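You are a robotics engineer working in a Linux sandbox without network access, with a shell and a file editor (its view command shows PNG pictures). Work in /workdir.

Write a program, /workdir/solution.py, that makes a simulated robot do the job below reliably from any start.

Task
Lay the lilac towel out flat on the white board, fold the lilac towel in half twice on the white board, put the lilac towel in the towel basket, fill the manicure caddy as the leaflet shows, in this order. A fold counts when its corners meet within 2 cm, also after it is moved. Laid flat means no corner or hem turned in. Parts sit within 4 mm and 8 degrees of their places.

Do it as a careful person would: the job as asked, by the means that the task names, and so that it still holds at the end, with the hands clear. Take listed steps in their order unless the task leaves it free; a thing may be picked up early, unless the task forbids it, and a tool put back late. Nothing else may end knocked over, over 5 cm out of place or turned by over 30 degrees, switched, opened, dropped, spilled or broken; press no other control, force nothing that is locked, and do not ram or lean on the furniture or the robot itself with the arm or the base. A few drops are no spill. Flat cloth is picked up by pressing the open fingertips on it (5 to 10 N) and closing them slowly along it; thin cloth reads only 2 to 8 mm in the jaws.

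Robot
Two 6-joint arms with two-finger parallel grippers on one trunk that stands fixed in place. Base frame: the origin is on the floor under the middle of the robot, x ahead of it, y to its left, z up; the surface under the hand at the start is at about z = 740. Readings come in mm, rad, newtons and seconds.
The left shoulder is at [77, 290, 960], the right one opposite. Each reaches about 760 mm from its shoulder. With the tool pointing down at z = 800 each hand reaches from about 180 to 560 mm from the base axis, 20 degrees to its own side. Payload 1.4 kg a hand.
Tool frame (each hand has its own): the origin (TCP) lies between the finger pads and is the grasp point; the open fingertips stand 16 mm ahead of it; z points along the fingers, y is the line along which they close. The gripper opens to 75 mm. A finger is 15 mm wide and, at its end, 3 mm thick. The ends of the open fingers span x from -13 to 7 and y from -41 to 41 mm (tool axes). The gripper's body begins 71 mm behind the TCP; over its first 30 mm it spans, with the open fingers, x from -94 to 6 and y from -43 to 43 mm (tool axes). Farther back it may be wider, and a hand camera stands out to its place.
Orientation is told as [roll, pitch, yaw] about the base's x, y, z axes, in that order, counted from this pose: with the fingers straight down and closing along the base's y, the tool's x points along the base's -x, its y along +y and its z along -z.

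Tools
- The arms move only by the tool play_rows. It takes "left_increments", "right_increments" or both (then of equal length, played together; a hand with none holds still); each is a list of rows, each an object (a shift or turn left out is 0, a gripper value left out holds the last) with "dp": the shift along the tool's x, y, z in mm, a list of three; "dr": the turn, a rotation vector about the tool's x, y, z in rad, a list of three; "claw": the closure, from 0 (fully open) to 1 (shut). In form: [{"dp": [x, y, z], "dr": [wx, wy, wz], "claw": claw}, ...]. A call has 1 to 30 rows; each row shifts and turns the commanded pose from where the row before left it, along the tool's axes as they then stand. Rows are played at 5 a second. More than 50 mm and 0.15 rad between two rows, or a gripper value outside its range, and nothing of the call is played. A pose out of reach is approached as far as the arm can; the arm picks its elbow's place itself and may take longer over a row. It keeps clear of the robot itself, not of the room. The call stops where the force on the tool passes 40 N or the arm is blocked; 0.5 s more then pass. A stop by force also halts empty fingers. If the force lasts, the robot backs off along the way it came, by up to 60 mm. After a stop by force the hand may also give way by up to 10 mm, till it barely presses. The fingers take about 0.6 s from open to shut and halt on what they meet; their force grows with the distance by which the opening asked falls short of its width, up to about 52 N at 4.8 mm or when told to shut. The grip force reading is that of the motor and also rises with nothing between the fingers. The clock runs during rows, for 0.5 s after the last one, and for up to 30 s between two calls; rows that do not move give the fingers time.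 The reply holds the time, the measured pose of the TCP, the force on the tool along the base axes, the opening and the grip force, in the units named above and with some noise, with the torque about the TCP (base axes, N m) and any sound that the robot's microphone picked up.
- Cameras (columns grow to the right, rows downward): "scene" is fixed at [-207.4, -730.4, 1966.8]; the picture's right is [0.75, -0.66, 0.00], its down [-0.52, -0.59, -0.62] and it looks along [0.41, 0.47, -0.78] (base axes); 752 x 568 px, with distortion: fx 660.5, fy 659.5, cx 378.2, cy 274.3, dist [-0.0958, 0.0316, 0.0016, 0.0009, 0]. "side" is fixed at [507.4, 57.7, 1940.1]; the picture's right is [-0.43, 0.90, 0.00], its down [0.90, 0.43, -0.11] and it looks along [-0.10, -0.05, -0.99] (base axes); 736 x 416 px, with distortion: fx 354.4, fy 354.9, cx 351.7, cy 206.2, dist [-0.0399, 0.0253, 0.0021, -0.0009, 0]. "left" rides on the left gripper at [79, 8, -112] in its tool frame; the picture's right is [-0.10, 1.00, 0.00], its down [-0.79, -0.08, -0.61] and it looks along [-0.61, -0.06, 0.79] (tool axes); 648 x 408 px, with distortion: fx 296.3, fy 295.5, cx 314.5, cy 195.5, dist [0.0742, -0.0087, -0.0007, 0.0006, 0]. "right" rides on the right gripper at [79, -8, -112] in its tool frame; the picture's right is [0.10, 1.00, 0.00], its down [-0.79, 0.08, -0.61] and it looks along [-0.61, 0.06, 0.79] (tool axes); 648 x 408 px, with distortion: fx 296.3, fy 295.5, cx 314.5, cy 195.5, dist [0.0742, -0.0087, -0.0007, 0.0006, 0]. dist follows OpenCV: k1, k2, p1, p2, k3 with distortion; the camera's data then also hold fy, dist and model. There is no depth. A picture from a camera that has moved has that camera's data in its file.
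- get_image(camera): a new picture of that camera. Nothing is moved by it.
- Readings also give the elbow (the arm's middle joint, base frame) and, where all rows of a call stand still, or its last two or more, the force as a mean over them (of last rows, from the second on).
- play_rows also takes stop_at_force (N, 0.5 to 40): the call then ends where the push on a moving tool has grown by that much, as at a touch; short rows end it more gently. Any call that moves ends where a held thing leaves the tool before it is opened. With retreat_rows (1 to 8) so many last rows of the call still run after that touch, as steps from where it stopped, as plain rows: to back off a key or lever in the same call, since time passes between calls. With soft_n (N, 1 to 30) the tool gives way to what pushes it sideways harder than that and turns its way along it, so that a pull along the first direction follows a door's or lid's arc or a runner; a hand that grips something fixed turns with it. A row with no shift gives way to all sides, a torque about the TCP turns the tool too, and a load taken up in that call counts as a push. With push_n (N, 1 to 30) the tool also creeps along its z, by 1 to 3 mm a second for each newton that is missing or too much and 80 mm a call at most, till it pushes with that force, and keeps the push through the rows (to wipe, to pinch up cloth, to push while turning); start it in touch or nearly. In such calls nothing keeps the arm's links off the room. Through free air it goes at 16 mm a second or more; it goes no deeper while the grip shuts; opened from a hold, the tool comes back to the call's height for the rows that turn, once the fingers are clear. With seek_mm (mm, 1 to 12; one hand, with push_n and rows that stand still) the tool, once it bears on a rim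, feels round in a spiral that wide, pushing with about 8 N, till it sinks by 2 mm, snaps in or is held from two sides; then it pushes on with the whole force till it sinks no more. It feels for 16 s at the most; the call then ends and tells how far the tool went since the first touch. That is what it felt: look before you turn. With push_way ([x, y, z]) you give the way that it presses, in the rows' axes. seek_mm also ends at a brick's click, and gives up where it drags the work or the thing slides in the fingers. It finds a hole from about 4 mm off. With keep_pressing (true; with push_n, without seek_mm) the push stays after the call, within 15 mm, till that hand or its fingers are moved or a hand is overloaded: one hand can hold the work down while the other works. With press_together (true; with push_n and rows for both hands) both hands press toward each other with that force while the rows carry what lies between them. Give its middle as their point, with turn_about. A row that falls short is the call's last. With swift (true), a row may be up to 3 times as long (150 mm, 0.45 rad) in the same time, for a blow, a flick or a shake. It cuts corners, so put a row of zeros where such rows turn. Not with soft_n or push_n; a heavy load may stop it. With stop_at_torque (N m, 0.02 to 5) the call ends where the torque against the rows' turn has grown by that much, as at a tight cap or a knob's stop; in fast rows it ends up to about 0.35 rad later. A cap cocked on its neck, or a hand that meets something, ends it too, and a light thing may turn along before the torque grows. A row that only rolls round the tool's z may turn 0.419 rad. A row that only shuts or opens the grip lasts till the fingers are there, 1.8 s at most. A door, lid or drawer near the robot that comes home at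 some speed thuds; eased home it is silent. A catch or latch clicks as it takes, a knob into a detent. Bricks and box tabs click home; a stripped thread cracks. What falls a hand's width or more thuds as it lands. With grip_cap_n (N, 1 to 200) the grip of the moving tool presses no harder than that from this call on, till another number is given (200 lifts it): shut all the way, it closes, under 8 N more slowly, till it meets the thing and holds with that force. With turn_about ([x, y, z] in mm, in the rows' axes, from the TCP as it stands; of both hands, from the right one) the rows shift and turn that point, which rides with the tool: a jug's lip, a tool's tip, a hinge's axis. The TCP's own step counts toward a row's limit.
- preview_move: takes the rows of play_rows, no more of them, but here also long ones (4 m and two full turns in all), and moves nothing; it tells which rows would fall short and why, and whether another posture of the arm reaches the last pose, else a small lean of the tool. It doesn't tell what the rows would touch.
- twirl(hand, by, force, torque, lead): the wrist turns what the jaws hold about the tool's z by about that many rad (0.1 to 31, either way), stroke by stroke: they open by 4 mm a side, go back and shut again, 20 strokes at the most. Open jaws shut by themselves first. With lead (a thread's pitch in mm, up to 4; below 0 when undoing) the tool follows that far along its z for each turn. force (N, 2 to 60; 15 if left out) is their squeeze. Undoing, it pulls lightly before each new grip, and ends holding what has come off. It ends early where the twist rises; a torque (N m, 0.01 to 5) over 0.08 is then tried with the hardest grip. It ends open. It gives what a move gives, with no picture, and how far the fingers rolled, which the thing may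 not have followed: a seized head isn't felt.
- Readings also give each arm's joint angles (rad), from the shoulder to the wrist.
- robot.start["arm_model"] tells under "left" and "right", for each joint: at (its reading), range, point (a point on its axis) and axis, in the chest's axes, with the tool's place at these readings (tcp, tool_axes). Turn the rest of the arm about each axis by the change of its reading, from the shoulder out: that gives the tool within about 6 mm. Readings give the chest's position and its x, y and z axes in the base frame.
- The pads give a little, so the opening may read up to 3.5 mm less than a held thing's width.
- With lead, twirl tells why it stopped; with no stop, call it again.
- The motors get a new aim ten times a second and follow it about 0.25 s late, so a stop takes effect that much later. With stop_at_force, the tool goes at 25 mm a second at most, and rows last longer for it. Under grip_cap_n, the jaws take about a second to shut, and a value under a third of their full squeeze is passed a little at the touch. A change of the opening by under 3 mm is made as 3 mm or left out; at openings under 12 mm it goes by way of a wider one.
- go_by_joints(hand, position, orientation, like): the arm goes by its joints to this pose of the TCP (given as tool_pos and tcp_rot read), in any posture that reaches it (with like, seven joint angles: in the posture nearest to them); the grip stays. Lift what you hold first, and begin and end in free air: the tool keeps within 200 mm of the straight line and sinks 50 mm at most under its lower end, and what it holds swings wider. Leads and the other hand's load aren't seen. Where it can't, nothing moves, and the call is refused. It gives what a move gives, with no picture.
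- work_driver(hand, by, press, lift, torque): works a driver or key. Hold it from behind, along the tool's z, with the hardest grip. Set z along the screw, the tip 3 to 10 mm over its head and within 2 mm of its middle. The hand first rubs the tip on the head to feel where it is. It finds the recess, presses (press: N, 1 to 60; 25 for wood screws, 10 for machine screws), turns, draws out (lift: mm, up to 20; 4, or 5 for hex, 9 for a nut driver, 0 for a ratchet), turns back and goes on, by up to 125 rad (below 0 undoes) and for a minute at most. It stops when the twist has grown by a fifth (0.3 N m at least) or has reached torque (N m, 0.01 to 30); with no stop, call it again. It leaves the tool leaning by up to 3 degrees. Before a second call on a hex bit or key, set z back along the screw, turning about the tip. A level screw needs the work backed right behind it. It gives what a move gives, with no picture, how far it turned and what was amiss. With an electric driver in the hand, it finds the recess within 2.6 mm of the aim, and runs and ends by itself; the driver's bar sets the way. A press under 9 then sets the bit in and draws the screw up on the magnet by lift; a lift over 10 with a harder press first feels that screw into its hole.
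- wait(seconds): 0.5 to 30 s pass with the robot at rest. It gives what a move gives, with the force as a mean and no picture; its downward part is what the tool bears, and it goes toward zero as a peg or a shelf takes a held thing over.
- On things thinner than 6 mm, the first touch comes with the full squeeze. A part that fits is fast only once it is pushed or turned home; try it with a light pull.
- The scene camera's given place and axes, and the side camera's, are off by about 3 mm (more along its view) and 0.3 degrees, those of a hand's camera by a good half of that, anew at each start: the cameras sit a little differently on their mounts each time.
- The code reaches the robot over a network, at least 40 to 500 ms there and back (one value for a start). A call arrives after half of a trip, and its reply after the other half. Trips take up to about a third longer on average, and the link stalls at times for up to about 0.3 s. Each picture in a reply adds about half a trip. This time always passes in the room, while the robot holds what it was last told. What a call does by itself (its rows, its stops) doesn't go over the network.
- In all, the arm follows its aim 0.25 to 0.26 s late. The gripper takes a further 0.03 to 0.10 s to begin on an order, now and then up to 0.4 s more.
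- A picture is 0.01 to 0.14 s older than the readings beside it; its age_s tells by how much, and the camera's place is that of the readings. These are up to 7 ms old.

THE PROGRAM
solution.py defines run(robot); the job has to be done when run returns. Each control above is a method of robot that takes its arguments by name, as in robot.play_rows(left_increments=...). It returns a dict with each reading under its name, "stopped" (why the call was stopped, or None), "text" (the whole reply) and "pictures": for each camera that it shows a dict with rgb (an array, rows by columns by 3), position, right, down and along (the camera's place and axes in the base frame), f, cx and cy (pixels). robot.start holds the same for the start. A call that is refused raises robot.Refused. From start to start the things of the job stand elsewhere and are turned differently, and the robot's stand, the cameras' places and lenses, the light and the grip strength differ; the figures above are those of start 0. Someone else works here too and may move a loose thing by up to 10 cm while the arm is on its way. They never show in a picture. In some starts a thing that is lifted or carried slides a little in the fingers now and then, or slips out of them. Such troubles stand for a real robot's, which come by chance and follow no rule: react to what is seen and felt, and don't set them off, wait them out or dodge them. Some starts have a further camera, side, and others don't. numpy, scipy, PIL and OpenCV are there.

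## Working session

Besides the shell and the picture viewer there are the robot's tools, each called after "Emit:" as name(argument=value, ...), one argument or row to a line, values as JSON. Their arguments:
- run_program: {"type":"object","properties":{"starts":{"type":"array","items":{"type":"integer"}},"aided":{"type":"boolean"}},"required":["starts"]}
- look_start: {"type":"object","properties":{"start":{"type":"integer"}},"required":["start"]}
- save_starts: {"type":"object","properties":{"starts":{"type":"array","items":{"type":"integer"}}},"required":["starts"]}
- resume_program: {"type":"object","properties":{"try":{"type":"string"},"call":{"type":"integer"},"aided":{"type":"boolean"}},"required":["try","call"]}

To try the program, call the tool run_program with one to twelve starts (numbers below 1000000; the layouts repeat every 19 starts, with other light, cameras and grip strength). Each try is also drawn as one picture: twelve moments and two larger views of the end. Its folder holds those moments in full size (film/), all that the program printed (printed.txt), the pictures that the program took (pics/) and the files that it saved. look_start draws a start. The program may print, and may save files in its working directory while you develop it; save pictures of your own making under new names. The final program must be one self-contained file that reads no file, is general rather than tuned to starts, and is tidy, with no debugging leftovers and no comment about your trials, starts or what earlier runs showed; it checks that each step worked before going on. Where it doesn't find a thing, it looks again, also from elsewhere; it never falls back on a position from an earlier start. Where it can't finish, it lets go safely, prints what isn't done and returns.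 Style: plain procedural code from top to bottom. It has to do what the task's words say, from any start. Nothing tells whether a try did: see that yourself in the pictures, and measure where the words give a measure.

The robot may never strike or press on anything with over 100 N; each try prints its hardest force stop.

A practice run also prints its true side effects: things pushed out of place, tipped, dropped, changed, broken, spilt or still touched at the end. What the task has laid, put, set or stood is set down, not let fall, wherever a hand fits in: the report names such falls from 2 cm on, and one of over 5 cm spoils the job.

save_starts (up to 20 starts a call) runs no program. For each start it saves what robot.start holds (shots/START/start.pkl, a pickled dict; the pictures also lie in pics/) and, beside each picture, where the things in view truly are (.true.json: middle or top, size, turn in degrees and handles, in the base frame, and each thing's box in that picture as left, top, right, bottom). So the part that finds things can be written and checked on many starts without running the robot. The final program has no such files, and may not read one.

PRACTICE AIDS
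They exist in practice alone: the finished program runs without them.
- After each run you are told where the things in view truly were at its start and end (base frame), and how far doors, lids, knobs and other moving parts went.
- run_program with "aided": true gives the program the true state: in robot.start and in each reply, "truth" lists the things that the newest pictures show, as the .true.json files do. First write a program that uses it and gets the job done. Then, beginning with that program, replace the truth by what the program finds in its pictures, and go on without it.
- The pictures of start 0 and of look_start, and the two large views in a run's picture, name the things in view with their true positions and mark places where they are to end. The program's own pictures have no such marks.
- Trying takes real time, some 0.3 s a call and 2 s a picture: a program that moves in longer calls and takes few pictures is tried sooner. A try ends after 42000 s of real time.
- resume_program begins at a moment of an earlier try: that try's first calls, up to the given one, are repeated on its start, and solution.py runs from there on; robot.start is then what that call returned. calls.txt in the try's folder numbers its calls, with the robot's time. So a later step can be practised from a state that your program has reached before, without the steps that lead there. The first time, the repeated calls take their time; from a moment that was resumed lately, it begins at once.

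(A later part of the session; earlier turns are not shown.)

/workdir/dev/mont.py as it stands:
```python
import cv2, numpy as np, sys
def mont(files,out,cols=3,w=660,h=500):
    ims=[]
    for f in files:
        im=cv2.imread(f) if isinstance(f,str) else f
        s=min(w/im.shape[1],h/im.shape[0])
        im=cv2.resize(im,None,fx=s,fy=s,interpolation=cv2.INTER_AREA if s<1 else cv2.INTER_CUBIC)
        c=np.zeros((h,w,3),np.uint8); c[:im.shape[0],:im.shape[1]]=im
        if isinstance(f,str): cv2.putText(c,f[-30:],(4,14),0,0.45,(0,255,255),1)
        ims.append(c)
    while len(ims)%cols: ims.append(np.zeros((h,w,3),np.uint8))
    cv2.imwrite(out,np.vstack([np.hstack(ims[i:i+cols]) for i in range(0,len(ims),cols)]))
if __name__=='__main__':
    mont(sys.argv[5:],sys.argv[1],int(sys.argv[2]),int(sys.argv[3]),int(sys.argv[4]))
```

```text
truly, at the start (base frame, mm): lilac towel middle [573.0, -79.0, 763.0], its own corners [[499.0, 2.0, 748.0], [486.0, -127.0, 748.0], [648.0, -121.0, 748.0], [586.0, 8.0, 748.0]], 31% lying open; white board top [531.0, -79.0, 744.0], turned -90.0 degrees; towel basket top [483.0, -445.0, 745.0], turned -94.0 degrees; manicure caddy middle [627.0, 321.0, 753.0], turned -83.0 degrees; base coat bottle middle [393.0, 276.0, 780.0], turned -90.0 degrees; red lacquer bottle middle [382.0, 378.0, 780.0], turned 76.0 degrees; plum lacquer bottle middle [393.0, 219.0, 780.0], turned -90.0 degrees; top coat bottle middle [341.0, 229.0, 776.0], turned -116.0 degrees; remover bottle middle [464.0, 230.0, 789.0], turned -90.0 degrees; cuticle oil bottle middle [464.0, 380.0, 785.0], turned -90.0 degrees; hand cream pot middle [455.0, 301.0, 771.0], turned -100.0 degrees; white board middle [531.0, -79.0, 742.0], turned -90.0 degrees; bottle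 tray middle [430.0, 305.0, 744.0], turned -90.0 degrees; towel basket middle [483.0, -445.0, 762.0], turned -94.0 degrees
truly, at the end (base frame, mm): lilac towel middle [546.0, -104.0, 758.0], its own corners [[492.0, -240.0, 748.0], [662.0, 45.0, 781.0], [543.0, -144.0, 759.0], [454.0, -136.0, 748.0]], 39% lying open; white board top [531.0, -79.0, 744.0], turned -90.0 degrees; towel basket top [483.0, -445.0, 745.0], turned -94.0 degrees; manicure caddy middle [627.0, 321.0, 753.0], turned -83.0 degrees; base coat bottle middle [393.0, 276.0, 780.0], turned -90.0 degrees; red lacquer bottle middle [382.0, 378.0, 780.0], turned 76.0 degrees; plum lacquer bottle middle [393.0, 219.0, 780.0], turned -90.0 degrees; top coat bottle middle [341.0, 229.0, 776.0], turned -116.0 degrees; remover bottle middle [464.0, 230.0, 789.0], turned -90.0 degrees; cuticle oil bottle middle [464.0, 380.0, 785.0], turned -90.0 degrees; hand cream pot middle [455.0, 301.0, 771.0], turned -100.0 degrees; bottle tray middle [430.0, 305.0, 744.0], turned -90.0 degrees; towel basket middle [483.0, -445.0, 762.0], turned -94.0 degrees; white board middle [531.0, -79.0, 742.0], turned -90.0 degrees
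variant 55 18 0 7 away 1
board True [535. -85.   0.]
surveyed #7 t=17 real=45 open=0.31
err [-2.7 -0.9 -0.8]
err False [2.5 0.7 0.7]
err False [1.5 0.2 0.8]
err True [-0.4  0.8  1.1]
err [2.4 1.1 8.2]
down #15 t=30 real=108 open=0.31 | r [ 503.3 -126.6  769.8] w=54.6 F=[-0.3, 0.6, 1.4] corner1 in tool [26.2  3.4  9. ]
err [-1.6 -0.3  1.4]
press #16 t=32 real=124 open=0.31 | r [ 499.3 -128.1  763. ] w=54.6 F=[1.5, -0.4, 7.7] corner1 in tool [ 4.7 16.2 -6.6]
err [-3.3  4.9  0.7]
pinch #18 t=35 real=153 open=0.31 | r [ 497.6 -122.9  762.2] w=6.5 F=[-1.5, 0.1, 11.0] corner1 in tool [ 5.4 -0.9 -7.9]
lift #20 t=39 real=186 open=0.34 | r [ 500.8 -125.8  868.1] w=2.5 F=[0.4, 0.9, -0.6] corner1 in tool [ 8.1  0.  -4.8]
high #22 t=43 real=220 open=0.17 | r [ 419.5 -231.3 1166.6] w=2.5 F=[0.6, 0.4, 1.1] corner1 in tool [ 7.5  1.4 -6. ]
[[455.49096407064314, -261.0276237227712, 818.0], [409.7274471807916, -231.65585969892885, 1167.0], [425.4919488495617, -260.78454808572974, 936.0], [431.3182418856829, -158.82840894022635, 748.0]]
laid #25 t=50 real=282 open=0.38 | r [647.1  43.  778.7] w=2.5 F=[1.5, 0.4, 0.8] corner1 in tool [11.9 -7.7 -5.2]
done #28 t=57 real=322 open=0.39
[[490.63566054412973, -243.31180283333737, 748.0], [662.9392986821518, 40.30141315703483, 781.0], [542.4118284585008, -147.7281827088472, 759.0], [453.4795701391703, -139.00732092666914, 748.0]]

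start 4: the program ran to its end; ended at 55 s after 32 calls; force stops 0; side effects: none; picture: runs/005_start4/film.png
truly, at the start (base frame, mm): lilac towel middle [429.0, 81.0, 763.0], its own corners [[354.0, 160.0, 748.0], [344.0, 32.0, 748.0], [505.0, 41.0, 748.0], [441.0, 168.0, 748.0]], 31% lying open; white board top [387.0, 80.0, 744.0], turned -89.0 degrees; towel basket top [334.0, -305.0, 745.0], turned -86.0 degrees; manicure caddy middle [436.0, 485.0, 753.0], turned 89.0 degrees; base coat bottle middle [243.0, 426.0, 780.0], turned -90.0 degrees; red lacquer bottle middle [229.0, 583.0, 776.0], turned -81.0 degrees; plum lacquer bottle middle [243.0, 369.0, 780.0], turned -90.0 degrees; top coat bottle middle [269.0, 516.0, 780.0], turned 107.0 degrees; remover bottle middle [314.0, 380.0, 789.0], turned -90.0 degrees; cuticle oil bottle middle [314.0, 530.0, 785.0], turned -90.0 degrees; hand cream pot middle [327.0, 445.0, 771.0], turned 149.0 degrees; bottle tray middle [280.0, 455.0, 744.0], turned -90.0 degrees; white board middle [387.0, 80.0, 742.0], turned -89.0 degrees; towel basket middle [334.0, -305.0, 762.0], turned -86.0 degrees; manicure leaflet middle [716.0, 424.0, 873.0], turned -88.0 degrees
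truly, at the end (base frame, mm): lilac towel middle [427.0, 80.0, 763.0], its own corners [[354.0, 160.0, 748.0], [330.0, 35.0, 749.0], [505.0, 40.0, 748.0], [441.0, 168.0, 748.0]], 32% lying open; white board top [387.0, 80.0, 744.0], turned -89.0 degrees; towel basket top [334.0, -305.0, 745.0], turned -86.0 degrees; manicure caddy middle [436.0, 485.0, 753.0], turned 89.0 degrees; base coat bottle middle [243.0, 426.0, 780.0], turned -90.0 degrees; red lacquer bottle middle [229.0, 583.0, 776.0], turned -81.0 degrees; plum lacquer bottle middle [243.0, 369.0, 780.0], turned -90.0 degrees; top coat bottle middle [269.0, 516.0, 780.0], turned 107.0 degrees; remover bottle middle [314.0, 380.0, 789.0], turned -90.0 degrees; cuticle oil bottle middle [314.0, 530.0, 785.0], turned -90.0 degrees; hand cream pot middle [327.0, 445.0, 771.0], turned 149.0 degrees; towel basket middle [334.0, -305.0, 762.0], turned -86.0 degrees; bottle tray middle [280.0, 455.0, 744.0], turned -90.0 degrees; white board middle [387.0, 80.0, 742.0], turned -89.0 degrees
variant 45 12 1 7 away 0
board True [390.   90.    0.1]
surveyed #7 t=16 real=43 open=0.31
err [-0.2 -3.3 -2. ]
err False [2.7 3.1 0.8]
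err False [-1.1 -0.9 -0.7]
err True [ 1.  -0.3 -0.4]
err [-0.7  0.4  6.2]
down #15 t=28 real=97 open=0.31 | r [350.   37.6 767.8] w=45.1 F=[-0.7, -1.1, 3.3] corner1 in tool [ 5.8 12.4 19.2]
err [-1.  -0.4  2.9]
press #16 t=30 real=107 open=0.31 | r [349.7  36.8 764.4] w=45.1 F=[-0.7, -0.1, 8.6] corner1 in tool [ 4.6 11.9 16. ]
err [2.  0.6 0.9]
pinch #18 t=32 real=129 open=0.32 | r [352.7  37.8 762.5] w=7.2 F=[-0.2, -0.4, 8.9] corner1 in tool [-8.2 13.7 15.7]
   !! call 20 pinch stopped in row 6 (right hand): the held thing left the tool; the commanded pose is now the measured one t: 33.8
lift #20 t=34 real=144 open=0.32 | r [352.7  37.1 800.2] w=0.0 F=[0.5, 0.7, -1.2] corner1 in tool [ 4.  27.4 51.1]
high #22 t=38 real=154 open=0.32 | r [ 381.3  199.6 1169. ] w=0.0 F=[-1.6, -3.4, -3.0] corner0 in tool [410.2   7.6 106.9]
[[348.7637011457128, 160.48018661314958, 748.0], [325.4067372325377, 35.35843695802912, 749.0], [500.3787151739126, 41.2581772305328, 748.0], [435.7214170971686, 168.92741317018698, 748.0]]
laid #25 t=43 real=171 open=0.32 | r [ 235.5 -112.8  772.2] w=0.0 F=[-0.2, 0.0, -0.9] corner1 in tool [-161.7   35.6   56.4]
done #28 t=49 real=185 open=0.32
[[348.7637011457128, 160.48018661314958, 748.0], [325.4067372325377, 35.35843695802912, 749.0], [500.3787151739126, 41.2581772305328, 748.0], [435.7214170971686, 168.92741317018698, 748.0]]

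start 5: the program ran to its end; ended at 66 s after 31 calls; force stops 0; side effects: none; picture: runs/005_start5/film.png
truly, at the start (base frame, mm): lilac towel middle [538.0, -16.0, 763.0], its own corners [[464.0, 64.0, 748.0], [452.0, -65.0, 748.0], [613.0, -57.0, 748.0], [550.0, 71.0, 748.0]], 31% lying open; white board top [496.0, -16.0, 744.0], turned -89.0 degrees; towel basket top [433.0, -405.0, 745.0], turned -92.0 degrees; manicure caddy middle [569.0, 372.0, 753.0], turned -78.0 degrees; base coat bottle middle [347.0, 372.0, 780.0], turned -98.0 degrees; red lacquer bottle middle [290.0, 369.0, 776.0], turned -26.0 degrees; plum lacquer bottle middle [293.0, 229.0, 776.0], turned -88.0 degrees; top coat bottle middle [335.0, 279.0, 780.0], turned 42.0 degrees; remover bottle middle [414.0, 280.0, 789.0], turned -90.0 degrees; cuticle oil bottle middle [423.0, 416.0, 785.0], turned 45.0 degrees; hand cream pot middle [414.0, 355.0, 771.0], turned -90.0 degrees; white board middle [496.0, -16.0, 742.0], turned -89.0 degrees; bottle tray middle [380.0, 355.0, 744.0], turned -90.0 degrees; towel basket middle [433.0, -405.0, 762.0], turned -92.0 degrees
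truly, at the end (base frame, mm): lilac towel middle [482.0, -33.0, 757.0], its own corners [[451.0, -187.0, 748.0], [617.0, 128.0, 765.0], [465.0, -68.0, 758.0], [421.0, -4.0, 748.0]], 38% lying open; white board top [496.0, -16.0, 744.0], turned -89.0 degrees; towel basket top [433.0, -405.0, 745.0], turned -92.0 degrees; manicure caddy middle [569.0, 372.0, 753.0], turned -78.0 degrees; base coat bottle middle [347.0, 372.0, 780.0], turned -98.0 degrees; red lacquer bottle middle [290.0, 369.0, 776.0], turned -26.0 degrees; plum lacquer bottle middle [293.0, 229.0, 776.0], turned -88.0 degrees; top coat bottle middle [335.0, 279.0, 780.0], turned 42.0 degrees; remover bottle middle [414.0, 280.0, 789.0], turned -90.0 degrees; cuticle oil bottle middle [423.0, 416.0, 785.0], turned 45.0 degrees; hand cream pot middle [414.0, 355.0, 771.0], turned -90.0 degrees; bottle tray middle [380.0, 355.0, 744.0], turned -90.0 degrees; towel basket middle [433.0, -405.0, 762.0], turned -92.0 degrees; white board middle [496.0, -16.0, 742.0], turned -89.0 degrees
variant 30 12 0 5 away 1
board True [495.  -15.    0.1]
surveyed #7 t=18 real=47 open=0.31
err [-1.3 -1.4 -1.8]
err False [-0.3 -0.  -2.1]
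err True [-0.7  0.3 -1.1]
err [ 0.1 -0.3  3.9]
down #14 t=31 real=94 open=0.31 | r [457.1 -61.3 765.5] w=30.0 F=[-0.8, 0.0, 2.2] corner1 in tool [15.3  3.4  8.8]
err [-1.1  0.   0.9]
press #15 t=32 real=108 open=0.31 | r [455.9 -61.  762.5] w=29.8 F=[0.7, 1.0, 7.9] corner1 in tool [14.7  3.   8. ]
err [-1.4  0.5  0.9]
pinch #17 t=35 real=140 open=0.32 | r [455.6 -60.5 762.5] w=1.8 F=[-0.8, 0.5, 6.5] corner1 in tool [3.7 0.  3.2]
lift #19 t=39 real=181 open=0.34 | r [456.8 -60.1 868.7] w=1.8 F=[1.7, 1.9, -1.6] corner1 in tool [ 6.3 -1.1  5.5]
high #21 t=43 real=221 open=0.19 | r [ 386.5 -165.9 1164.9] w=1.8 F=[-1.2, -0.2, -3.1] corner1 in tool [6.1 2.4 4. ]
[[422.28828485155464, -176.7546459899566, 813.0], [383.32789393387253, -164.6266643136268, 1158.0], [364.3411293003909, -160.56430431569828, 896.0], [374.6759658675095, -58.5976864786289, 748.0]]
laid #24 t=50 real=285 open=0.39 | r [604.3 117.5 777.7] w=1.8 F=[-3.7, -3.2, 2.0] corner1 in tool [ 7.  -4.2  5.1]
done #27 t=58 real=319 open=0.38
[[446.26188957636913, -184.8334006277924, 748.0], [613.2952154173275, 129.61988375401876, 765.0], [460.65251966169893, -65.88000737754841, 758.0], [416.86288416589986, -1.7358897739438461, 748.0]]

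start 6: the program ran to its end; ended at 54 s after 32 calls; force stops 0; side effects: none; picture: runs/005_start6/film.png
truly, at the start (base frame, mm): lilac towel middle [410.0, -21.0, 763.0], its own corners [[335.0, 58.0, 748.0], [325.0, -70.0, 748.0], [486.0, -61.0, 748.0], [422.0, 66.0, 748.0]], 31% lying open; white board top [368.0, -22.0, 744.0], turned -89.0 degrees; towel basket top [343.0, -398.0, 745.0], turned -89.0 degrees; manicure caddy middle [499.0, 412.0, 753.0], turned -91.0 degrees; base coat bottle middle [243.0, 326.0, 780.0], turned -90.0 degrees; red lacquer bottle middle [243.0, 440.0, 780.0], turned -90.0 degrees; plum lacquer bottle middle [243.0, 269.0, 780.0], turned -90.0 degrees; top coat bottle middle [243.0, 383.0, 780.0], turned -90.0 degrees; remover bottle middle [314.0, 280.0, 789.0], turned -90.0 degrees; cuticle oil bottle middle [314.0, 430.0, 785.0], turned -90.0 degrees; hand cream pot middle [314.0, 355.0, 771.0], turned -90.0 degrees; white board middle [368.0, -22.0, 742.0], turned -89.0 degrees; bottle tray middle [280.0, 355.0, 744.0], turned -90.0 degrees; manicure leaflet middle [690.0, 248.0, 873.0], turned -88.0 degrees; towel basket middle [343.0, -398.0, 762.0], turned -89.0 degrees
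truly, at the end (base frame, mm): lilac towel middle [410.0, -20.0, 763.0], its own corners [[335.0, 58.0, 748.0], [323.0, -70.0, 749.0], [486.0, -61.0, 748.0], [422.0, 66.0, 748.0]], 31% lying open; white board top [368.0, -22.0, 744.0], turned -89.0 degrees; towel basket top [343.0, -398.0, 745.0], turned -89.0 degrees; manicure caddy middle [499.0, 412.0, 753.0], turned -91.0 degrees; base coat bottle middle [243.0, 326.0, 780.0], turned -90.0 degrees; red lacquer bottle middle [243.0, 440.0, 780.0], turned -90.0 degrees; plum lacquer bottle middle [243.0, 269.0, 780.0], turned -90.0 degrees; top coat bottle middle [243.0, 383.0, 780.0], turned -90.0 degrees; remover bottle middle [314.0, 280.0, 789.0], turned -90.0 degrees; cuticle oil bottle middle [314.0, 430.0, 785.0], turned -90.0 degrees; hand cream pot middle [314.0, 355.0, 771.0], turned -90.0 degrees; bottle tray middle [280.0, 355.0, 744.0], turned -90.0 degrees; towel basket middle [343.0, -398.0, 762.0], turned -89.0 degrees; white board middle [368.0, -22.0, 742.0], turned -89.0 degrees; manicure leaflet middle [690.0, 248.0, 873.0], turned -88.0 degrees
variant 24 16 0 10 away 0
board True [370.  -20.   -0.1]
surveyed #7 t=15 real=43 open=0.31
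err [-2.4 -2.5 -2.3]
err False [2.8 2.2 1.4]
err False [-2.7 -3.6 -2.9]
err True [-1.  -0.6  0.1]
err [-0.1 -0.7  5.2]
down #15 t=27 real=100 open=0.31 | r [339.1 -68.5 766.8] w=23.8 F=[0.5, -0.1, 3.6] corner1 in tool [17.5  3.4  9.1]
err [-2.2 -0.6  3.3]
press #16 t=28 real=111 open=0.31 | r [336.9 -68.4 764.8] w=23.8 F=[0.0, -0.2, 13.7] corner1 in tool [14.8  5.1  7.2]
err [-2.3  2.   2.6]
pinch #18 t=31 real=132 open=0.31 | r [336.9 -65.7 764.2] w=7.0 F=[-2.3, -1.9, 15.5] corner1 in tool [14.4  5.3  6.8]
   !! call 20 pinch stopped in row 7 (right hand): the held thing left the tool; the commanded pose is now the measured one t: 32.6
lift #20 t=33 real=150 open=0.31 | r [341.7 -66.1 802.5] w=0.0 F=[-0.5, -0.6, -1.9] corner1 in tool [40.1 -1.2 39.8]
high #22 t=37 real=161 open=0.31 | r [ 370.1   98.8 1165. ] w=0.0 F=[3.2, 3.3, 3.0] corner0 in tool [356.5   1.8 222.8]
[[336.1075349340032, 57.642274075863526, 748.0], [323.85173539520673, -70.33348682308498, 749.0], [486.8693974344828, -61.65928004388161, 748.0], [423.12335014277755, 65.46837805884472, 748.0]]
   !! call 25 high None t: 42.1
laid #25 t=42 real=178 open=0.31 | r [ 223.3 -208.9  777.1] w=0.0 F=[1.4, 1.0, -0.5] corner1 in tool [-146.7   71.9   58.3]
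   !! call 27 laid None t: 44.7
done #28 t=47 real=191 open=0.31
[[336.1075349340032, 57.642274075863526, 748.0], [323.85173539520673, -70.33348682308498, 749.0], [486.8693974344828, -61.65928004388161, 748.0], [423.12335014277755, 65.46837805884472, 748.0]]

start 7: the program ran to its end; ended at 62 s after 32 calls; force stops 0; side effects: none; picture: runs/005_start7/film.png
truly, at the start (base frame, mm): lilac towel middle [507.0, 34.0, 763.0], its own corners [[433.0, 114.0, 748.0], [421.0, -14.0, 748.0], [582.0, -8.0, 748.0], [520.0, 121.0, 748.0]], 31% lying open; white board top [465.0, 34.0, 744.0], turned -90.0 degrees; towel basket top [429.0, -352.0, 745.0], turned -96.0 degrees; manicure caddy middle [569.0, 476.0, 753.0], turned -65.0 degrees; base coat bottle middle [305.0, 278.0, 776.0], turned -97.0 degrees; red lacquer bottle middle [289.0, 498.0, 776.0], turned 81.0 degrees; plum lacquer bottle middle [343.0, 319.0, 780.0], turned -90.0 degrees; top coat bottle middle [343.0, 433.0, 780.0], turned -90.0 degrees; remover bottle middle [414.0, 330.0, 789.0], turned -90.0 degrees; cuticle oil bottle middle [414.0, 480.0, 785.0], turned -90.0 degrees; hand cream pot middle [427.0, 419.0, 771.0], turned -23.0 degrees; bottle tray middle [381.0, 405.0, 744.0], turned -90.0 degrees; white board middle [465.0, 34.0, 742.0], turned -90.0 degrees; towel basket middle [429.0, -352.0, 762.0], turned -96.0 degrees
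truly, at the end (base frame, mm): lilac towel middle [507.0, 35.0, 762.0], its own corners [[433.0, 114.0, 748.0], [415.0, -16.0, 752.0], [582.0, -8.0, 748.0], [524.0, 124.0, 748.0]], 32% lying open; white board top [465.0, 34.0, 744.0], turned -90.0 degrees; towel basket top [429.0, -352.0, 745.0], turned -96.0 degrees; manicure caddy middle [569.0, 476.0, 753.0], turned -65.0 degrees; base coat bottle middle [305.0, 278.0, 776.0], turned -97.0 degrees; red lacquer bottle middle [289.0, 498.0, 776.0], turned 81.0 degrees; plum lacquer bottle middle [343.0, 319.0, 780.0], turned -90.0 degrees; top coat bottle middle [343.0, 433.0, 780.0], turned -90.0 degrees; remover bottle middle [414.0, 330.0, 789.0], turned -90.0 degrees; cuticle oil bottle middle [414.0, 480.0, 785.0], turned -90.0 degrees; hand cream pot middle [427.0, 419.0, 771.0], turned -23.0 degrees; towel basket middle [429.0, -352.0, 762.0], turned -96.0 degrees; bottle tray middle [381.0, 405.0, 744.0], turned -90.0 degrees; white board middle [465.0, 34.0, 742.0], turned -90.0 degrees
variant 40 12 0 4 away 1
board True [465.  35.   0.]
surveyed #7 t=18 real=49 open=0.31
err [-0.6 -3.  -1.1]
err False [2.3 2.9 1.2]
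err False [-1.5 -1.5 -3.2]
err True [-0.1  0.5  0.5]
err [-0.4  0.3  5.6]
down #15 t=30 real=106 open=0.31 | r [421.1 -12.2 767.2] w=40.0 F=[-0.4, -0.6, 2.9] corner1 in tool [16.   6.8 10.3]
err [-0.8 -0.2  3.2]
press #16 t=32 real=120 open=0.31 | r [420.7 -12.7 764.8] w=40.0 F=[-2.2, -2.5, 6.1] corner1 in tool [14.5  7.2  8.4]
err [-3.2  0.5  2.1]
pinch #18 t=34 real=147 open=0.31 | r [418.3 -12.1 763.7] w=2.4 F=[-1.9, -0.8, 8.1] corner1 in tool [12.5 -2.7  5.9]
   !! call 20 pinch stopped in row 6 (right hand): the held thing left the tool; the commanded pose is now the measured one t: 36.4
lift #20 t=36 real=167 open=0.32 | r [422.7  -9.9 806.8] w=0.0 F=[-0.2, -0.3, -2.8] corner1 in tool [39.9 -3.7 42.7]
high #22 t=40 real=179 open=0.32 | r [ 347.1 -114.9 1170.5] w=0.0 F=[-1.3, -0.6, -2.6] corner1 in tool [150.7  52.3 404.7]
[[424.1927555711994, 113.84316367503013, 748.0], [406.13614342506855, -16.14898515636738, 751.0], [573.1396115184942, -8.221712941529013, 748.0], [511.1957957595511, 120.80527527885111, 748.0]]
laid #25 t=47 real=206 open=0.32 | r [569.4 164.  777.3] w=0.0 F=[2.1, 1.7, 0.5] corner3 in tool [ 64.2   6.9 -35.3]
done #28 t=54 real=250 open=0.32
[[424.1927555711994, 113.84316367503013, 748.0], [406.13614342506855, -16.14898515636738, 752.0], [573.1396115184942, -8.221712941529013, 748.0], [515.1971018537769, 123.80353302966444, 748.0]]

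start 8: the program ran to its end; ended at 66 s after 32 calls; force stops 0; side effects: none; picture: runs/005_start8/film.png
truly, at the start (base frame, mm): lilac towel middle [522.0, 90.0, 763.0], its own corners [[449.0, 170.0, 748.0], [436.0, 42.0, 748.0], [597.0, 48.0, 748.0], [536.0, 176.0, 748.0]], 31% lying open; white board top [480.0, 90.0, 744.0], turned -90.0 degrees; towel basket top [437.0, -302.0, 745.0], turned -92.0 degrees; manicure caddy middle [592.0, 502.0, 753.0], turned -106.0 degrees; base coat bottle middle [290.0, 343.0, 776.0], turned 102.0 degrees; red lacquer bottle middle [354.0, 532.0, 780.0], turned -163.0 degrees; plum lacquer bottle middle [332.0, 370.0, 780.0], turned -93.0 degrees; top coat bottle middle [343.0, 483.0, 780.0], turned -90.0 degrees; remover bottle middle [414.0, 380.0, 789.0], turned -90.0 degrees; cuticle oil bottle middle [414.0, 530.0, 785.0], turned -90.0 degrees; hand cream pot middle [414.0, 455.0, 771.0], turned -90.0 degrees; bottle tray middle [380.0, 455.0, 744.0], turned -90.0 degrees; white board middle [480.0, 90.0, 742.0], turned -90.0 degrees; towel basket middle [437.0, -302.0, 762.0], turned -92.0 degrees
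truly, at the end (base frame, mm): lilac towel middle [523.0, 90.0, 763.0], its own corners [[449.0, 170.0, 748.0], [434.0, 48.0, 748.0], [597.0, 48.0, 748.0], [536.0, 177.0, 748.0]], 31% lying open; white board top [480.0, 90.0, 744.0], turned -90.0 degrees; towel basket top [437.0, -302.0, 745.0], turned -92.0 degrees; manicure caddy middle [592.0, 502.0, 753.0], turned -106.0 degrees; base coat bottle middle [290.0, 343.0, 776.0], turned 102.0 degrees; red lacquer bottle middle [354.0, 532.0, 780.0], turned -163.0 degrees; plum lacquer bottle middle [332.0, 370.0, 780.0], turned -93.0 degrees; top coat bottle middle [343.0, 483.0, 780.0], turned -90.0 degrees; remover bottle middle [414.0, 380.0, 789.0], turned -90.0 degrees; cuticle oil bottle middle [414.0, 530.0, 785.0], turned -90.0 degrees; hand cream pot middle [414.0, 455.0, 771.0], turned -90.0 degrees; towel basket middle [437.0, -302.0, 762.0], turned -92.0 degrees; bottle tray middle [380.0, 455.0, 744.0], turned -90.0 degrees; white board middle [480.0, 90.0, 742.0], turned -90.0 degrees
variant 40 22 0 10 away 0
board True [480.   90.    0.1]
surveyed #7 t=17 real=47 open=0.31
err [-1.5 -1.8 -0. ]
err False [-0.9 -1.6 -1.9]
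err False [1.5 0.8 1. ]
err False [-2.6 -3.2 -4.8]
err [2.2 2.  7.4]
down #15 t=31 real=126 open=0.3 | r [461.7  49.4 769. ] w=40.1 F=[-4.5, -4.2, 3.2] corner1 in tool [26.5  6.2  7. ]
err [0.5 1.4 4. ]
press #16 t=33 real=144 open=0.3 | r [460.   48.8 765.5] w=39.8 F=[1.5, -0.1, 13.1] corner1 in tool [21.8 14.2  4.7]
err [-0.3  5.9  4.1]
pinch #18 t=36 real=179 open=0.3 | r [459.2  53.3 765.6] w=0.0 F=[0.1, 0.3, 12.9] corner1 in tool [22.7  3.3  6.5]
lift #20 t=40 real=213 open=0.31 | r [459.4  48.2 868.5] w=0.0 F=[0.6, 0.0, -0.9] corner1 in tool [ 70.2   4.3 100.2]
high #22 t=44 real=225 open=0.31 | r [ 483.3  209.9 1169.4] w=0.0 F=[2.5, 1.4, 1.2] corner0 in tool [423.4  -0.3  26.5]
[[452.7513266016406, 172.0124817473249, 748.0], [438.23658289971206, 49.9537982575079, 748.0], [601.2352941466322, 50.60197403856899, 748.0], [539.7228029698284, 179.35838525456882, 748.0]]
laid #25 t=50 real=246 open=0.31 | r [ 330.9 -100.3  770.1] w=0.0 F=[1.7, 2.4, -0.7] corner1 in tool [-168.6   56.8   54.2]
done #28 t=57 real=264 open=0.31
[[452.7513266016406, 172.0124817473249, 748.0], [438.23658289971206, 49.9537982575079, 748.0], [601.2352941466322, 50.60197403856899, 748.0], [539.7228029698284, 179.35838525456882, 748.0]]

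start 9: the program ran to its end; ended at 53 s after 30 calls; force stops 0; side effects: none; picture: runs/005_start9/film.png
truly, at the start (base frame, mm): lilac towel middle [411.0, 32.0, 763.0], its own corners [[336.0, 110.0, 748.0], [326.0, -18.0, 748.0], [487.0, -8.0, 748.0], [422.0, 119.0, 748.0]], 31% lying open; white board top [369.0, 31.0, 744.0], turned -88.0 degrees; towel basket top [331.0, -347.0, 745.0], turned -86.0 degrees; manicure caddy middle [484.0, 443.0, 753.0], turned -84.0 degrees; base coat bottle middle [191.0, 385.0, 776.0], turned -140.0 degrees; red lacquer bottle middle [269.0, 534.0, 776.0], turned 61.0 degrees; plum lacquer bottle middle [243.0, 319.0, 780.0], turned -90.0 degrees; top coat bottle middle [261.0, 465.0, 780.0], turned -42.0 degrees; remover bottle middle [314.0, 330.0, 789.0], turned -90.0 degrees; cuticle oil bottle middle [314.0, 480.0, 785.0], turned -90.0 degrees; hand cream pot middle [314.0, 405.0, 771.0], turned -90.0 degrees; white board middle [369.0, 31.0, 742.0], turned -88.0 degrees; bottle tray middle [280.0, 405.0, 744.0], turned -90.0 degrees; towel basket middle [331.0, -347.0, 762.0], turned -86.0 degrees
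truly, at the end (base frame, mm): lilac towel middle [378.0, 30.0, 755.0], its own corners [[374.0, -142.0, 748.0], [513.0, 185.0, 751.0], [513.0, 9.0, 748.0], [272.0, 37.0, 748.0]], 48% lying open; white board top [369.0, 31.0, 744.0], turned -88.0 degrees; towel basket top [331.0, -347.0, 745.0], turned -86.0 degrees; manicure caddy middle [484.0, 443.0, 753.0], turned -84.0 degrees; base coat bottle middle [191.0, 385.0, 776.0], turned -140.0 degrees; red lacquer bottle middle [269.0, 534.0, 776.0], turned 61.0 degrees; plum lacquer bottle middle [243.0, 319.0, 780.0], turned -90.0 degrees; top coat bottle middle [261.0, 465.0, 780.0], turned -42.0 degrees; remover bottle middle [314.0, 330.0, 789.0], turned -90.0 degrees; cuticle oil bottle middle [314.0, 480.0, 785.0], turned -90.0 degrees; hand cream pot middle [314.0, 405.0, 771.0], turned -90.0 degrees; towel basket middle [331.0, -347.0, 762.0], turned -86.0 degrees; bottle tray middle [280.0, 405.0, 744.0], turned -90.0 degrees; white board middle [369.0, 31.0, 742.0], turned -88.0 degrees; manicure leaflet middle [715.0, 289.0, 873.0], turned -93.0 degrees
variant 55 18 0 4 away 1
board True [370.   35.    0.1]
surveyed #7 t=16 real=42 open=0.31
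err [-1.5 -0.5 -0.7]
err True [ 0.8  0.3 -0.2]
err [3.6 1.9 6.3]
down #13 t=24 real=84 open=0.31 | r [337.8 -13.2 767.9] w=55.1 F=[-1.7, -0.4, 3.6] corner1 in tool [  3.4  15.9 -10.6]
err [1.6 2.3 4.4]
press #14 t=26 real=97 open=0.31 | r [335.8 -12.8 766. ] w=55.1 F=[-1.6, -1.9, 6.4] corner1 in tool [  0.3  18.1 -11.1]
err [3.2 6.5 4.9]
pinch #16 t=28 real=120 open=0.31 | r [337.4  -8.6 766.4] w=6.1 F=[0.4, -1.0, 8.6] corner1 in tool [  7.7   1.1 -12.3]
lift #18 t=31 real=146 open=0.33 | r [335.6 -13.1 870.3] w=3.2 F=[1.4, 1.2, -1.4] corner1 in tool [ 10.    0.6 -11. ]
high #20 t=34 real=176 open=0.17 | r [ 256.1 -121.5 1167.6] w=2.9 F=[-1.5, 0.3, -4.3] corner1 in tool [ 12.    5.8 -12.2]
[[287.84756778123983, -113.76118903674688, 824.0], [239.67786435993762, -128.2069383182409, 1171.0], [259.8148493732204, -116.4382580789437, 939.0], [205.55617531320854, -51.80857225849896, 748.0]]
laid #23 t=40 real=231 open=0.47 | r [474.8 164.7 779.1] w=2.9 F=[1.7, 2.5, 0.8] corner1 in tool [ 10.2  -4.8 -12. ]
done #26 t=47 real=264 open=0.48
[[365.5196547191934, -142.65836728485584, 748.0], [508.2794661221197, 182.71777850367752, 751.0], [506.2508670307095, 6.729469841635041, 748.0], [265.589607865978, 37.50540747553867, 748.0]]

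start 10: the program ran to its end; ended at 52 s after 32 calls; force stops 0; side effects: none; picture: runs/005_start10/film.png
truly, at the start (base frame, mm): lilac towel middle [418.0, -63.0, 763.0], its own corners [[352.0, 23.0, 748.0], [328.0, -103.0, 748.0], [489.0, -111.0, 748.0], [439.0, 23.0, 748.0]], 32% lying open; white board top [376.0, -59.0, 744.0], turned -95.0 degrees; towel basket top [350.0, -435.0, 745.0], turned -90.0 degrees; manicure caddy middle [506.0, 326.0, 753.0], turned -100.0 degrees; base coat bottle middle [191.0, 377.0, 776.0], turned -135.0 degrees; red lacquer bottle middle [226.0, 290.0, 780.0], turned 101.0 degrees; plum lacquer bottle middle [243.0, 219.0, 780.0], turned -90.0 degrees; top coat bottle middle [250.0, 369.0, 780.0], turned -110.0 degrees; remover bottle middle [314.0, 230.0, 789.0], turned -90.0 degrees; cuticle oil bottle middle [305.0, 397.0, 785.0], turned -64.0 degrees; hand cream pot middle [314.0, 305.0, 771.0], turned -90.0 degrees; white board middle [376.0, -59.0, 742.0], turned -95.0 degrees; bottle tray middle [280.0, 305.0, 744.0], turned -90.0 degrees; towel basket middle [350.0, -435.0, 762.0], turned -90.0 degrees
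truly, at the end (base frame, mm): lilac towel middle [343.0, -54.0, 757.0], its own corners [[294.0, 105.0, 748.0], [213.0, -224.0, 765.0], [247.0, -29.0, 748.0], [476.0, 81.0, 748.0]], 50% lying open; white board top [376.0, -59.0, 744.0], turned -95.0 degrees; towel basket top [350.0, -435.0, 745.0], turned -90.0 degrees; manicure caddy middle [506.0, 326.0, 753.0], turned -100.0 degrees; base coat bottle middle [191.0, 377.0, 776.0], turned -135.0 degrees; red lacquer bottle middle [226.0, 290.0, 780.0], turned 101.0 degrees; plum lacquer bottle middle [243.0, 219.0, 780.0], turned -90.0 degrees; top coat bottle middle [250.0, 369.0, 780.0], turned -110.0 degrees; remover bottle middle [314.0, 230.0, 789.0], turned -90.0 degrees; cuticle oil bottle middle [305.0, 397.0, 785.0], turned -64.0 degrees; hand cream pot middle [314.0, 305.0, 771.0], turned -90.0 degrees; bottle tray middle [280.0, 305.0, 744.0], turned -90.0 degrees; towel basket middle [350.0, -435.0, 762.0], turned -90.0 degrees; white board middle [376.0, -59.0, 742.0], turned -95.0 degrees
variant 45 16 1 7 away 0
board True [375.  -60.   -0.1]
surveyed #7 t=15 real=39 open=0.32
err [-3.4 -3.2 -2.2]
err False [2.6 2.4 1.3]
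err False [-1.1 -1.8 -1.5]
err True [ 0.6 -0.1  0.1]
err [-2.9 -3.   5.4]
down #15 t=26 real=101 open=0.32 | r [ 343.9 -103.7  767. ] w=44.7 F=[-0.1, 0.5, 3.8] corner1 in tool [ 2.5 12.7 18.9]
err [-2.7 -3.6  3.3]
press #16 t=28 real=113 open=0.32 | r [ 344.1 -104.3  764.8] w=44.7 F=[-2.5, -1.5, 10.9] corner1 in tool [ 1.7 12.8 16.9]
err [ 4.7 -1.1  2.3]
pinch #18 t=30 real=139 open=0.31 | r [ 351.5 -101.9  763.9] w=4.6 F=[0.2, -0.4, 9.0] corner1 in tool [ 2.1  0.7 16.7]
lift #20 t=33 real=173 open=0.33 | r [ 349.2 -101.9  871.1] w=4.6 F=[1.2, 0.2, -1.2] corner1 in tool [ 1.2  1.1 18.1]
high #22 t=36 real=210 open=0.17 | r [ 391.    58.  1167.5] w=4.4 F=[-3.1, -3.6, -4.6] corner1 in tool [ 1.4  1.5 18.6]
[[427.3512520477091, 174.5820345469216, 854.0], [398.63987205948314, 68.50349449676962, 1154.0], [363.51479812734556, 114.40806051434426, 924.0], [483.5905645024907, 86.7347822585691, 748.0]]
   !! call 25 high None t: 41.0
laid #25 t=41 real=269 open=0.49 | r [ 223.9 -217.5  786.3] w=4.4 F=[2.2, 1.7, -0.9] corner1 in tool [ 1.   1.5 17.4]
   !! call 27 laid None t: 43.1
done #28 t=46 real=289 open=0.5
[[296.54498629132866, 103.22573952769311, 748.0], [216.44076408764892, -225.99350897570696, 765.0], [249.90988385101397, -30.901689510447156, 748.0], [478.6096357415438, 79.72119910312198, 748.0]]

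start 11: the program ran to its end; ended at 60 s after 32 calls; force stops 0; side effects: none; picture: runs/005_start11/film.png
truly, at the start (base frame, mm): lilac towel middle [533.0, 35.0, 763.0], its own corners [[460.0, 115.0, 748.0], [447.0, -13.0, 748.0], [608.0, -7.0, 748.0], [546.0, 122.0, 748.0]], 31% lying open; white board top [491.0, 35.0, 744.0], turned -90.0 degrees; towel basket top [435.0, -350.0, 745.0], turned -93.0 degrees; manicure caddy middle [551.0, 392.0, 753.0], turned -89.0 degrees; base coat bottle middle [323.0, 380.0, 780.0], turned 106.0 degrees; red lacquer bottle middle [343.0, 490.0, 780.0], turned -90.0 degrees; plum lacquer bottle middle [343.0, 319.0, 780.0], turned -90.0 degrees; top coat bottle middle [343.0, 433.0, 780.0], turned -90.0 degrees; remover bottle middle [414.0, 330.0, 789.0], turned -90.0 degrees; cuticle oil bottle middle [401.0, 459.0, 785.0], turned 100.0 degrees; hand cream pot middle [414.0, 405.0, 771.0], turned -90.0 degrees; bottle tray middle [380.0, 405.0, 744.0], turned -90.0 degrees; white board middle [491.0, 35.0, 742.0], turned -90.0 degrees; towel basket middle [435.0, -350.0, 762.0], turned -93.0 degrees
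truly, at the end (base frame, mm): lilac towel middle [543.0, 41.0, 762.0], its own corners [[460.0, 115.0, 748.0], [445.0, 7.0, 748.0], [615.0, -11.0, 748.0], [556.0, 126.0, 748.0]], 32% lying open; white board top [491.0, 35.0, 744.0], turned -90.0 degrees; towel basket top [435.0, -350.0, 745.0], turned -93.0 degrees; manicure caddy middle [551.0, 392.0, 753.0], turned -89.0 degrees; base coat bottle middle [323.0, 380.0, 780.0], turned 106.0 degrees; red lacquer bottle middle [343.0, 490.0, 780.0], turned -90.0 degrees; plum lacquer bottle middle [343.0, 319.0, 780.0], turned -90.0 degrees; top coat bottle middle [343.0, 433.0, 780.0], turned -90.0 degrees; remover bottle middle [414.0, 330.0, 789.0], turned -90.0 degrees; cuticle oil bottle middle [401.0, 459.0, 785.0], turned 100.0 degrees; hand cream pot middle [414.0, 405.0, 771.0], turned -90.0 degrees; bottle tray middle [380.0, 405.0, 744.0], turned -90.0 degrees; towel basket middle [435.0, -350.0, 762.0], turned -93.0 degrees; white board middle [491.0, 35.0, 742.0], turned -90.0 degrees
variant 30 20 0 7 away 1
board False [0. 0. 0.]
surveyed #7 t=16 real=43 open=0.31
err [-1.3 -2.6 -1. ]
err False [-0.2  0.3 -2.2]
err False [-1.2 -1.5 -4. ]
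err True [-1.1 -0.3 -0.3]
err [-0.3  0.6  6.7]
down #15 t=29 real=112 open=0.31 | r [465.8 -11.5 768.3] w=30.0 F=[-0.7, -0.6, 2.4] corner1 in tool [24.6  1.6  7.2]
err [-1.6  0.4  3.4]
press #16 t=30 real=128 open=0.31 | r [464.6 -11.7 765. ] w=30.0 F=[0.2, -0.2, 10.7] corner1 in tool [20.7  7.5  4.6]
err [0.4 1.3 3.1]
pinch #18 t=33 real=157 open=0.31 | r [466.6 -10.8 764.7] w=0.0 F=[-1.5, -1.3, 10.3] corner1 in tool [22.4 -1.6  6.6]
   !! call 20 pinch stopped in row 7 (right hand): the held thing left the tool; the commanded pose is now the measured one t: 35.3
lift #20 t=35 real=178 open=0.31 | r [466.7 -10.6 808.9] w=0.0 F=[-1.4, -1.4, -0.5] corner1 in tool [45.2 -1.1 44.7]
high #22 t=39 real=191 open=0.31 | r [ 383.5 -116.5 1169.2] w=0.0 F=[-2.1, -0.3, -2.8] corner1 in tool [171.1  58.5 397.5]
[[461.43244049203275, 112.91508554440503, 748.0], [445.8840547463779, -15.14055744216671, 749.0], [609.8618696680525, -8.562091548582124, 748.0], [547.4072132321658, 120.21840343988794, 748.0]]
laid #25 t=45 real=216 open=0.31 | r [607.2 164.2 789.5] w=0.0 F=[-2.7, -3.1, 3.4] corner3 in tool [ 66.8   1.4 -36.6]
done #28 t=54 real=264 open=0.32
[[461.43244049203275, 112.91508554440503, 748.0], [446.81349935138905, 4.86284558647359, 748.0], [616.8759359522379, -12.537374451854802, 748.0], [557.3930411824513, 124.25365314062472, 748.0]]
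```

```bash
cd /workdir; ls runs/005_start1/pics | grep png | tr '\n' ' '; grep -h -A3 "call 25\|call 27" runs/005_start6/printed.txt | head -0; python3 - <<'E'
import sys,glob,pickle; sys.path.insert(0,'dev')
from mont import mont
import cv2
ims=[]
for k in (1,2,3,5,9,10):
    f=sorted(glob.glob(f'runs/005_start{k}/pics/*_right.png')); ims+= [f[-1]]
mont(ims,'v/m1.png',3,648,408)
L=pickle.load(open('runs/005_start6/log.pkl','rb'))
for n in (25,27): print([l for l in L[n-1]['r']['text'].split('\n') if not l.startswith(('left_','right_','chest'))], len(L[n-1]['kw']['right_increments']), L[n-1]['aim']['right'], L[n-1]['r']['right_joint angles'])
E
```

```text
000_left.png 000_right.png 000_scene.png 000_side.png 004_left.png 008_right.png 012_right.png 018_right.png 022_right.png 024_right.png 027_right.png 029_scene.png 030_side.png 037_side.png 039_right.png ['t: 42.1', "right hand out of reach, approached as far as the arm can: row 22 (row 22: the arm would meet the robot's body; short by 6.0 mm and 0.017 rad)", "right joints allow a turn about the tool's z of: [2.094, -1.047]"] 23 [4.95627916e-01 6.43951623e-02 2.71928166e+00 1.40694023e-01
 1.75147047e-03 2.00915507e-02] [0.52, 0.068, 0.0, 2.681, 0.183, 1.578, 0.024]
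['t: 44.7', "right hand out of reach, approached as far as the arm can: row 5 (row 5: the arm would meet the robot's body; short by 9.0 mm and 0.0 rad)", "right joints allow a turn about the tool's z of: [2.269, -2.269]"] 7 [ 0.52236505 -0.26482089  2.48475253  0.69614936  0.00833356  0.02481612] [0.522, -0.211, 0.0, 2.553, 0.576, 1.58, 0.023]
```

View /workdir/v/m1.png

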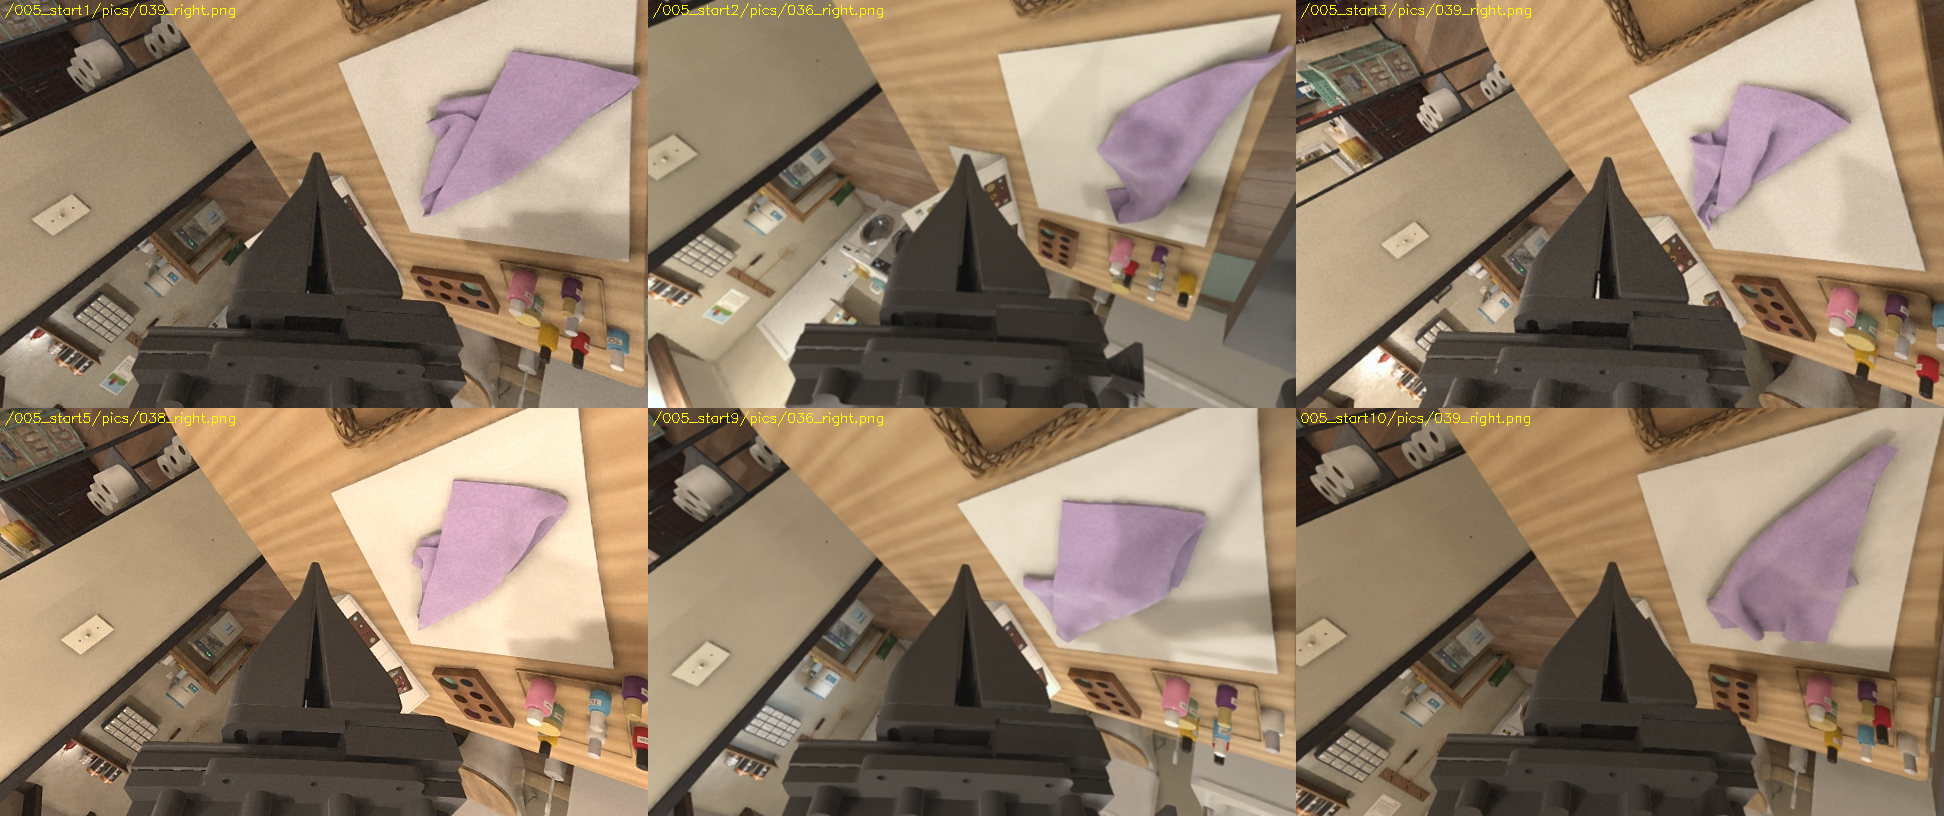

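```bash
cd /workdir; python3 - <<'E'
import sys,glob,pickle; sys.path.insert(0,'dev')
from mont import mont
import cv2
ims=[]
for k in (1,2,3,8,7,10,4,11):
    f=sorted(glob.glob(f'runs/005_start{k}/pics/*_right.png'))
    for g in f[-5:-1]:
        im=cv2.imread(g)[60:260,170:470].copy(); cv2.putText(im,str(k),(4,14),0,0.5,(0,0,255),2); ims.append(im)
mont(ims,'v/m1.png',8,250,167)
mont([im for i,im in enumerate(ims) if i%4>0][:24],'v/m1.png',6,330,220)
E
```

```text
(no output)
```

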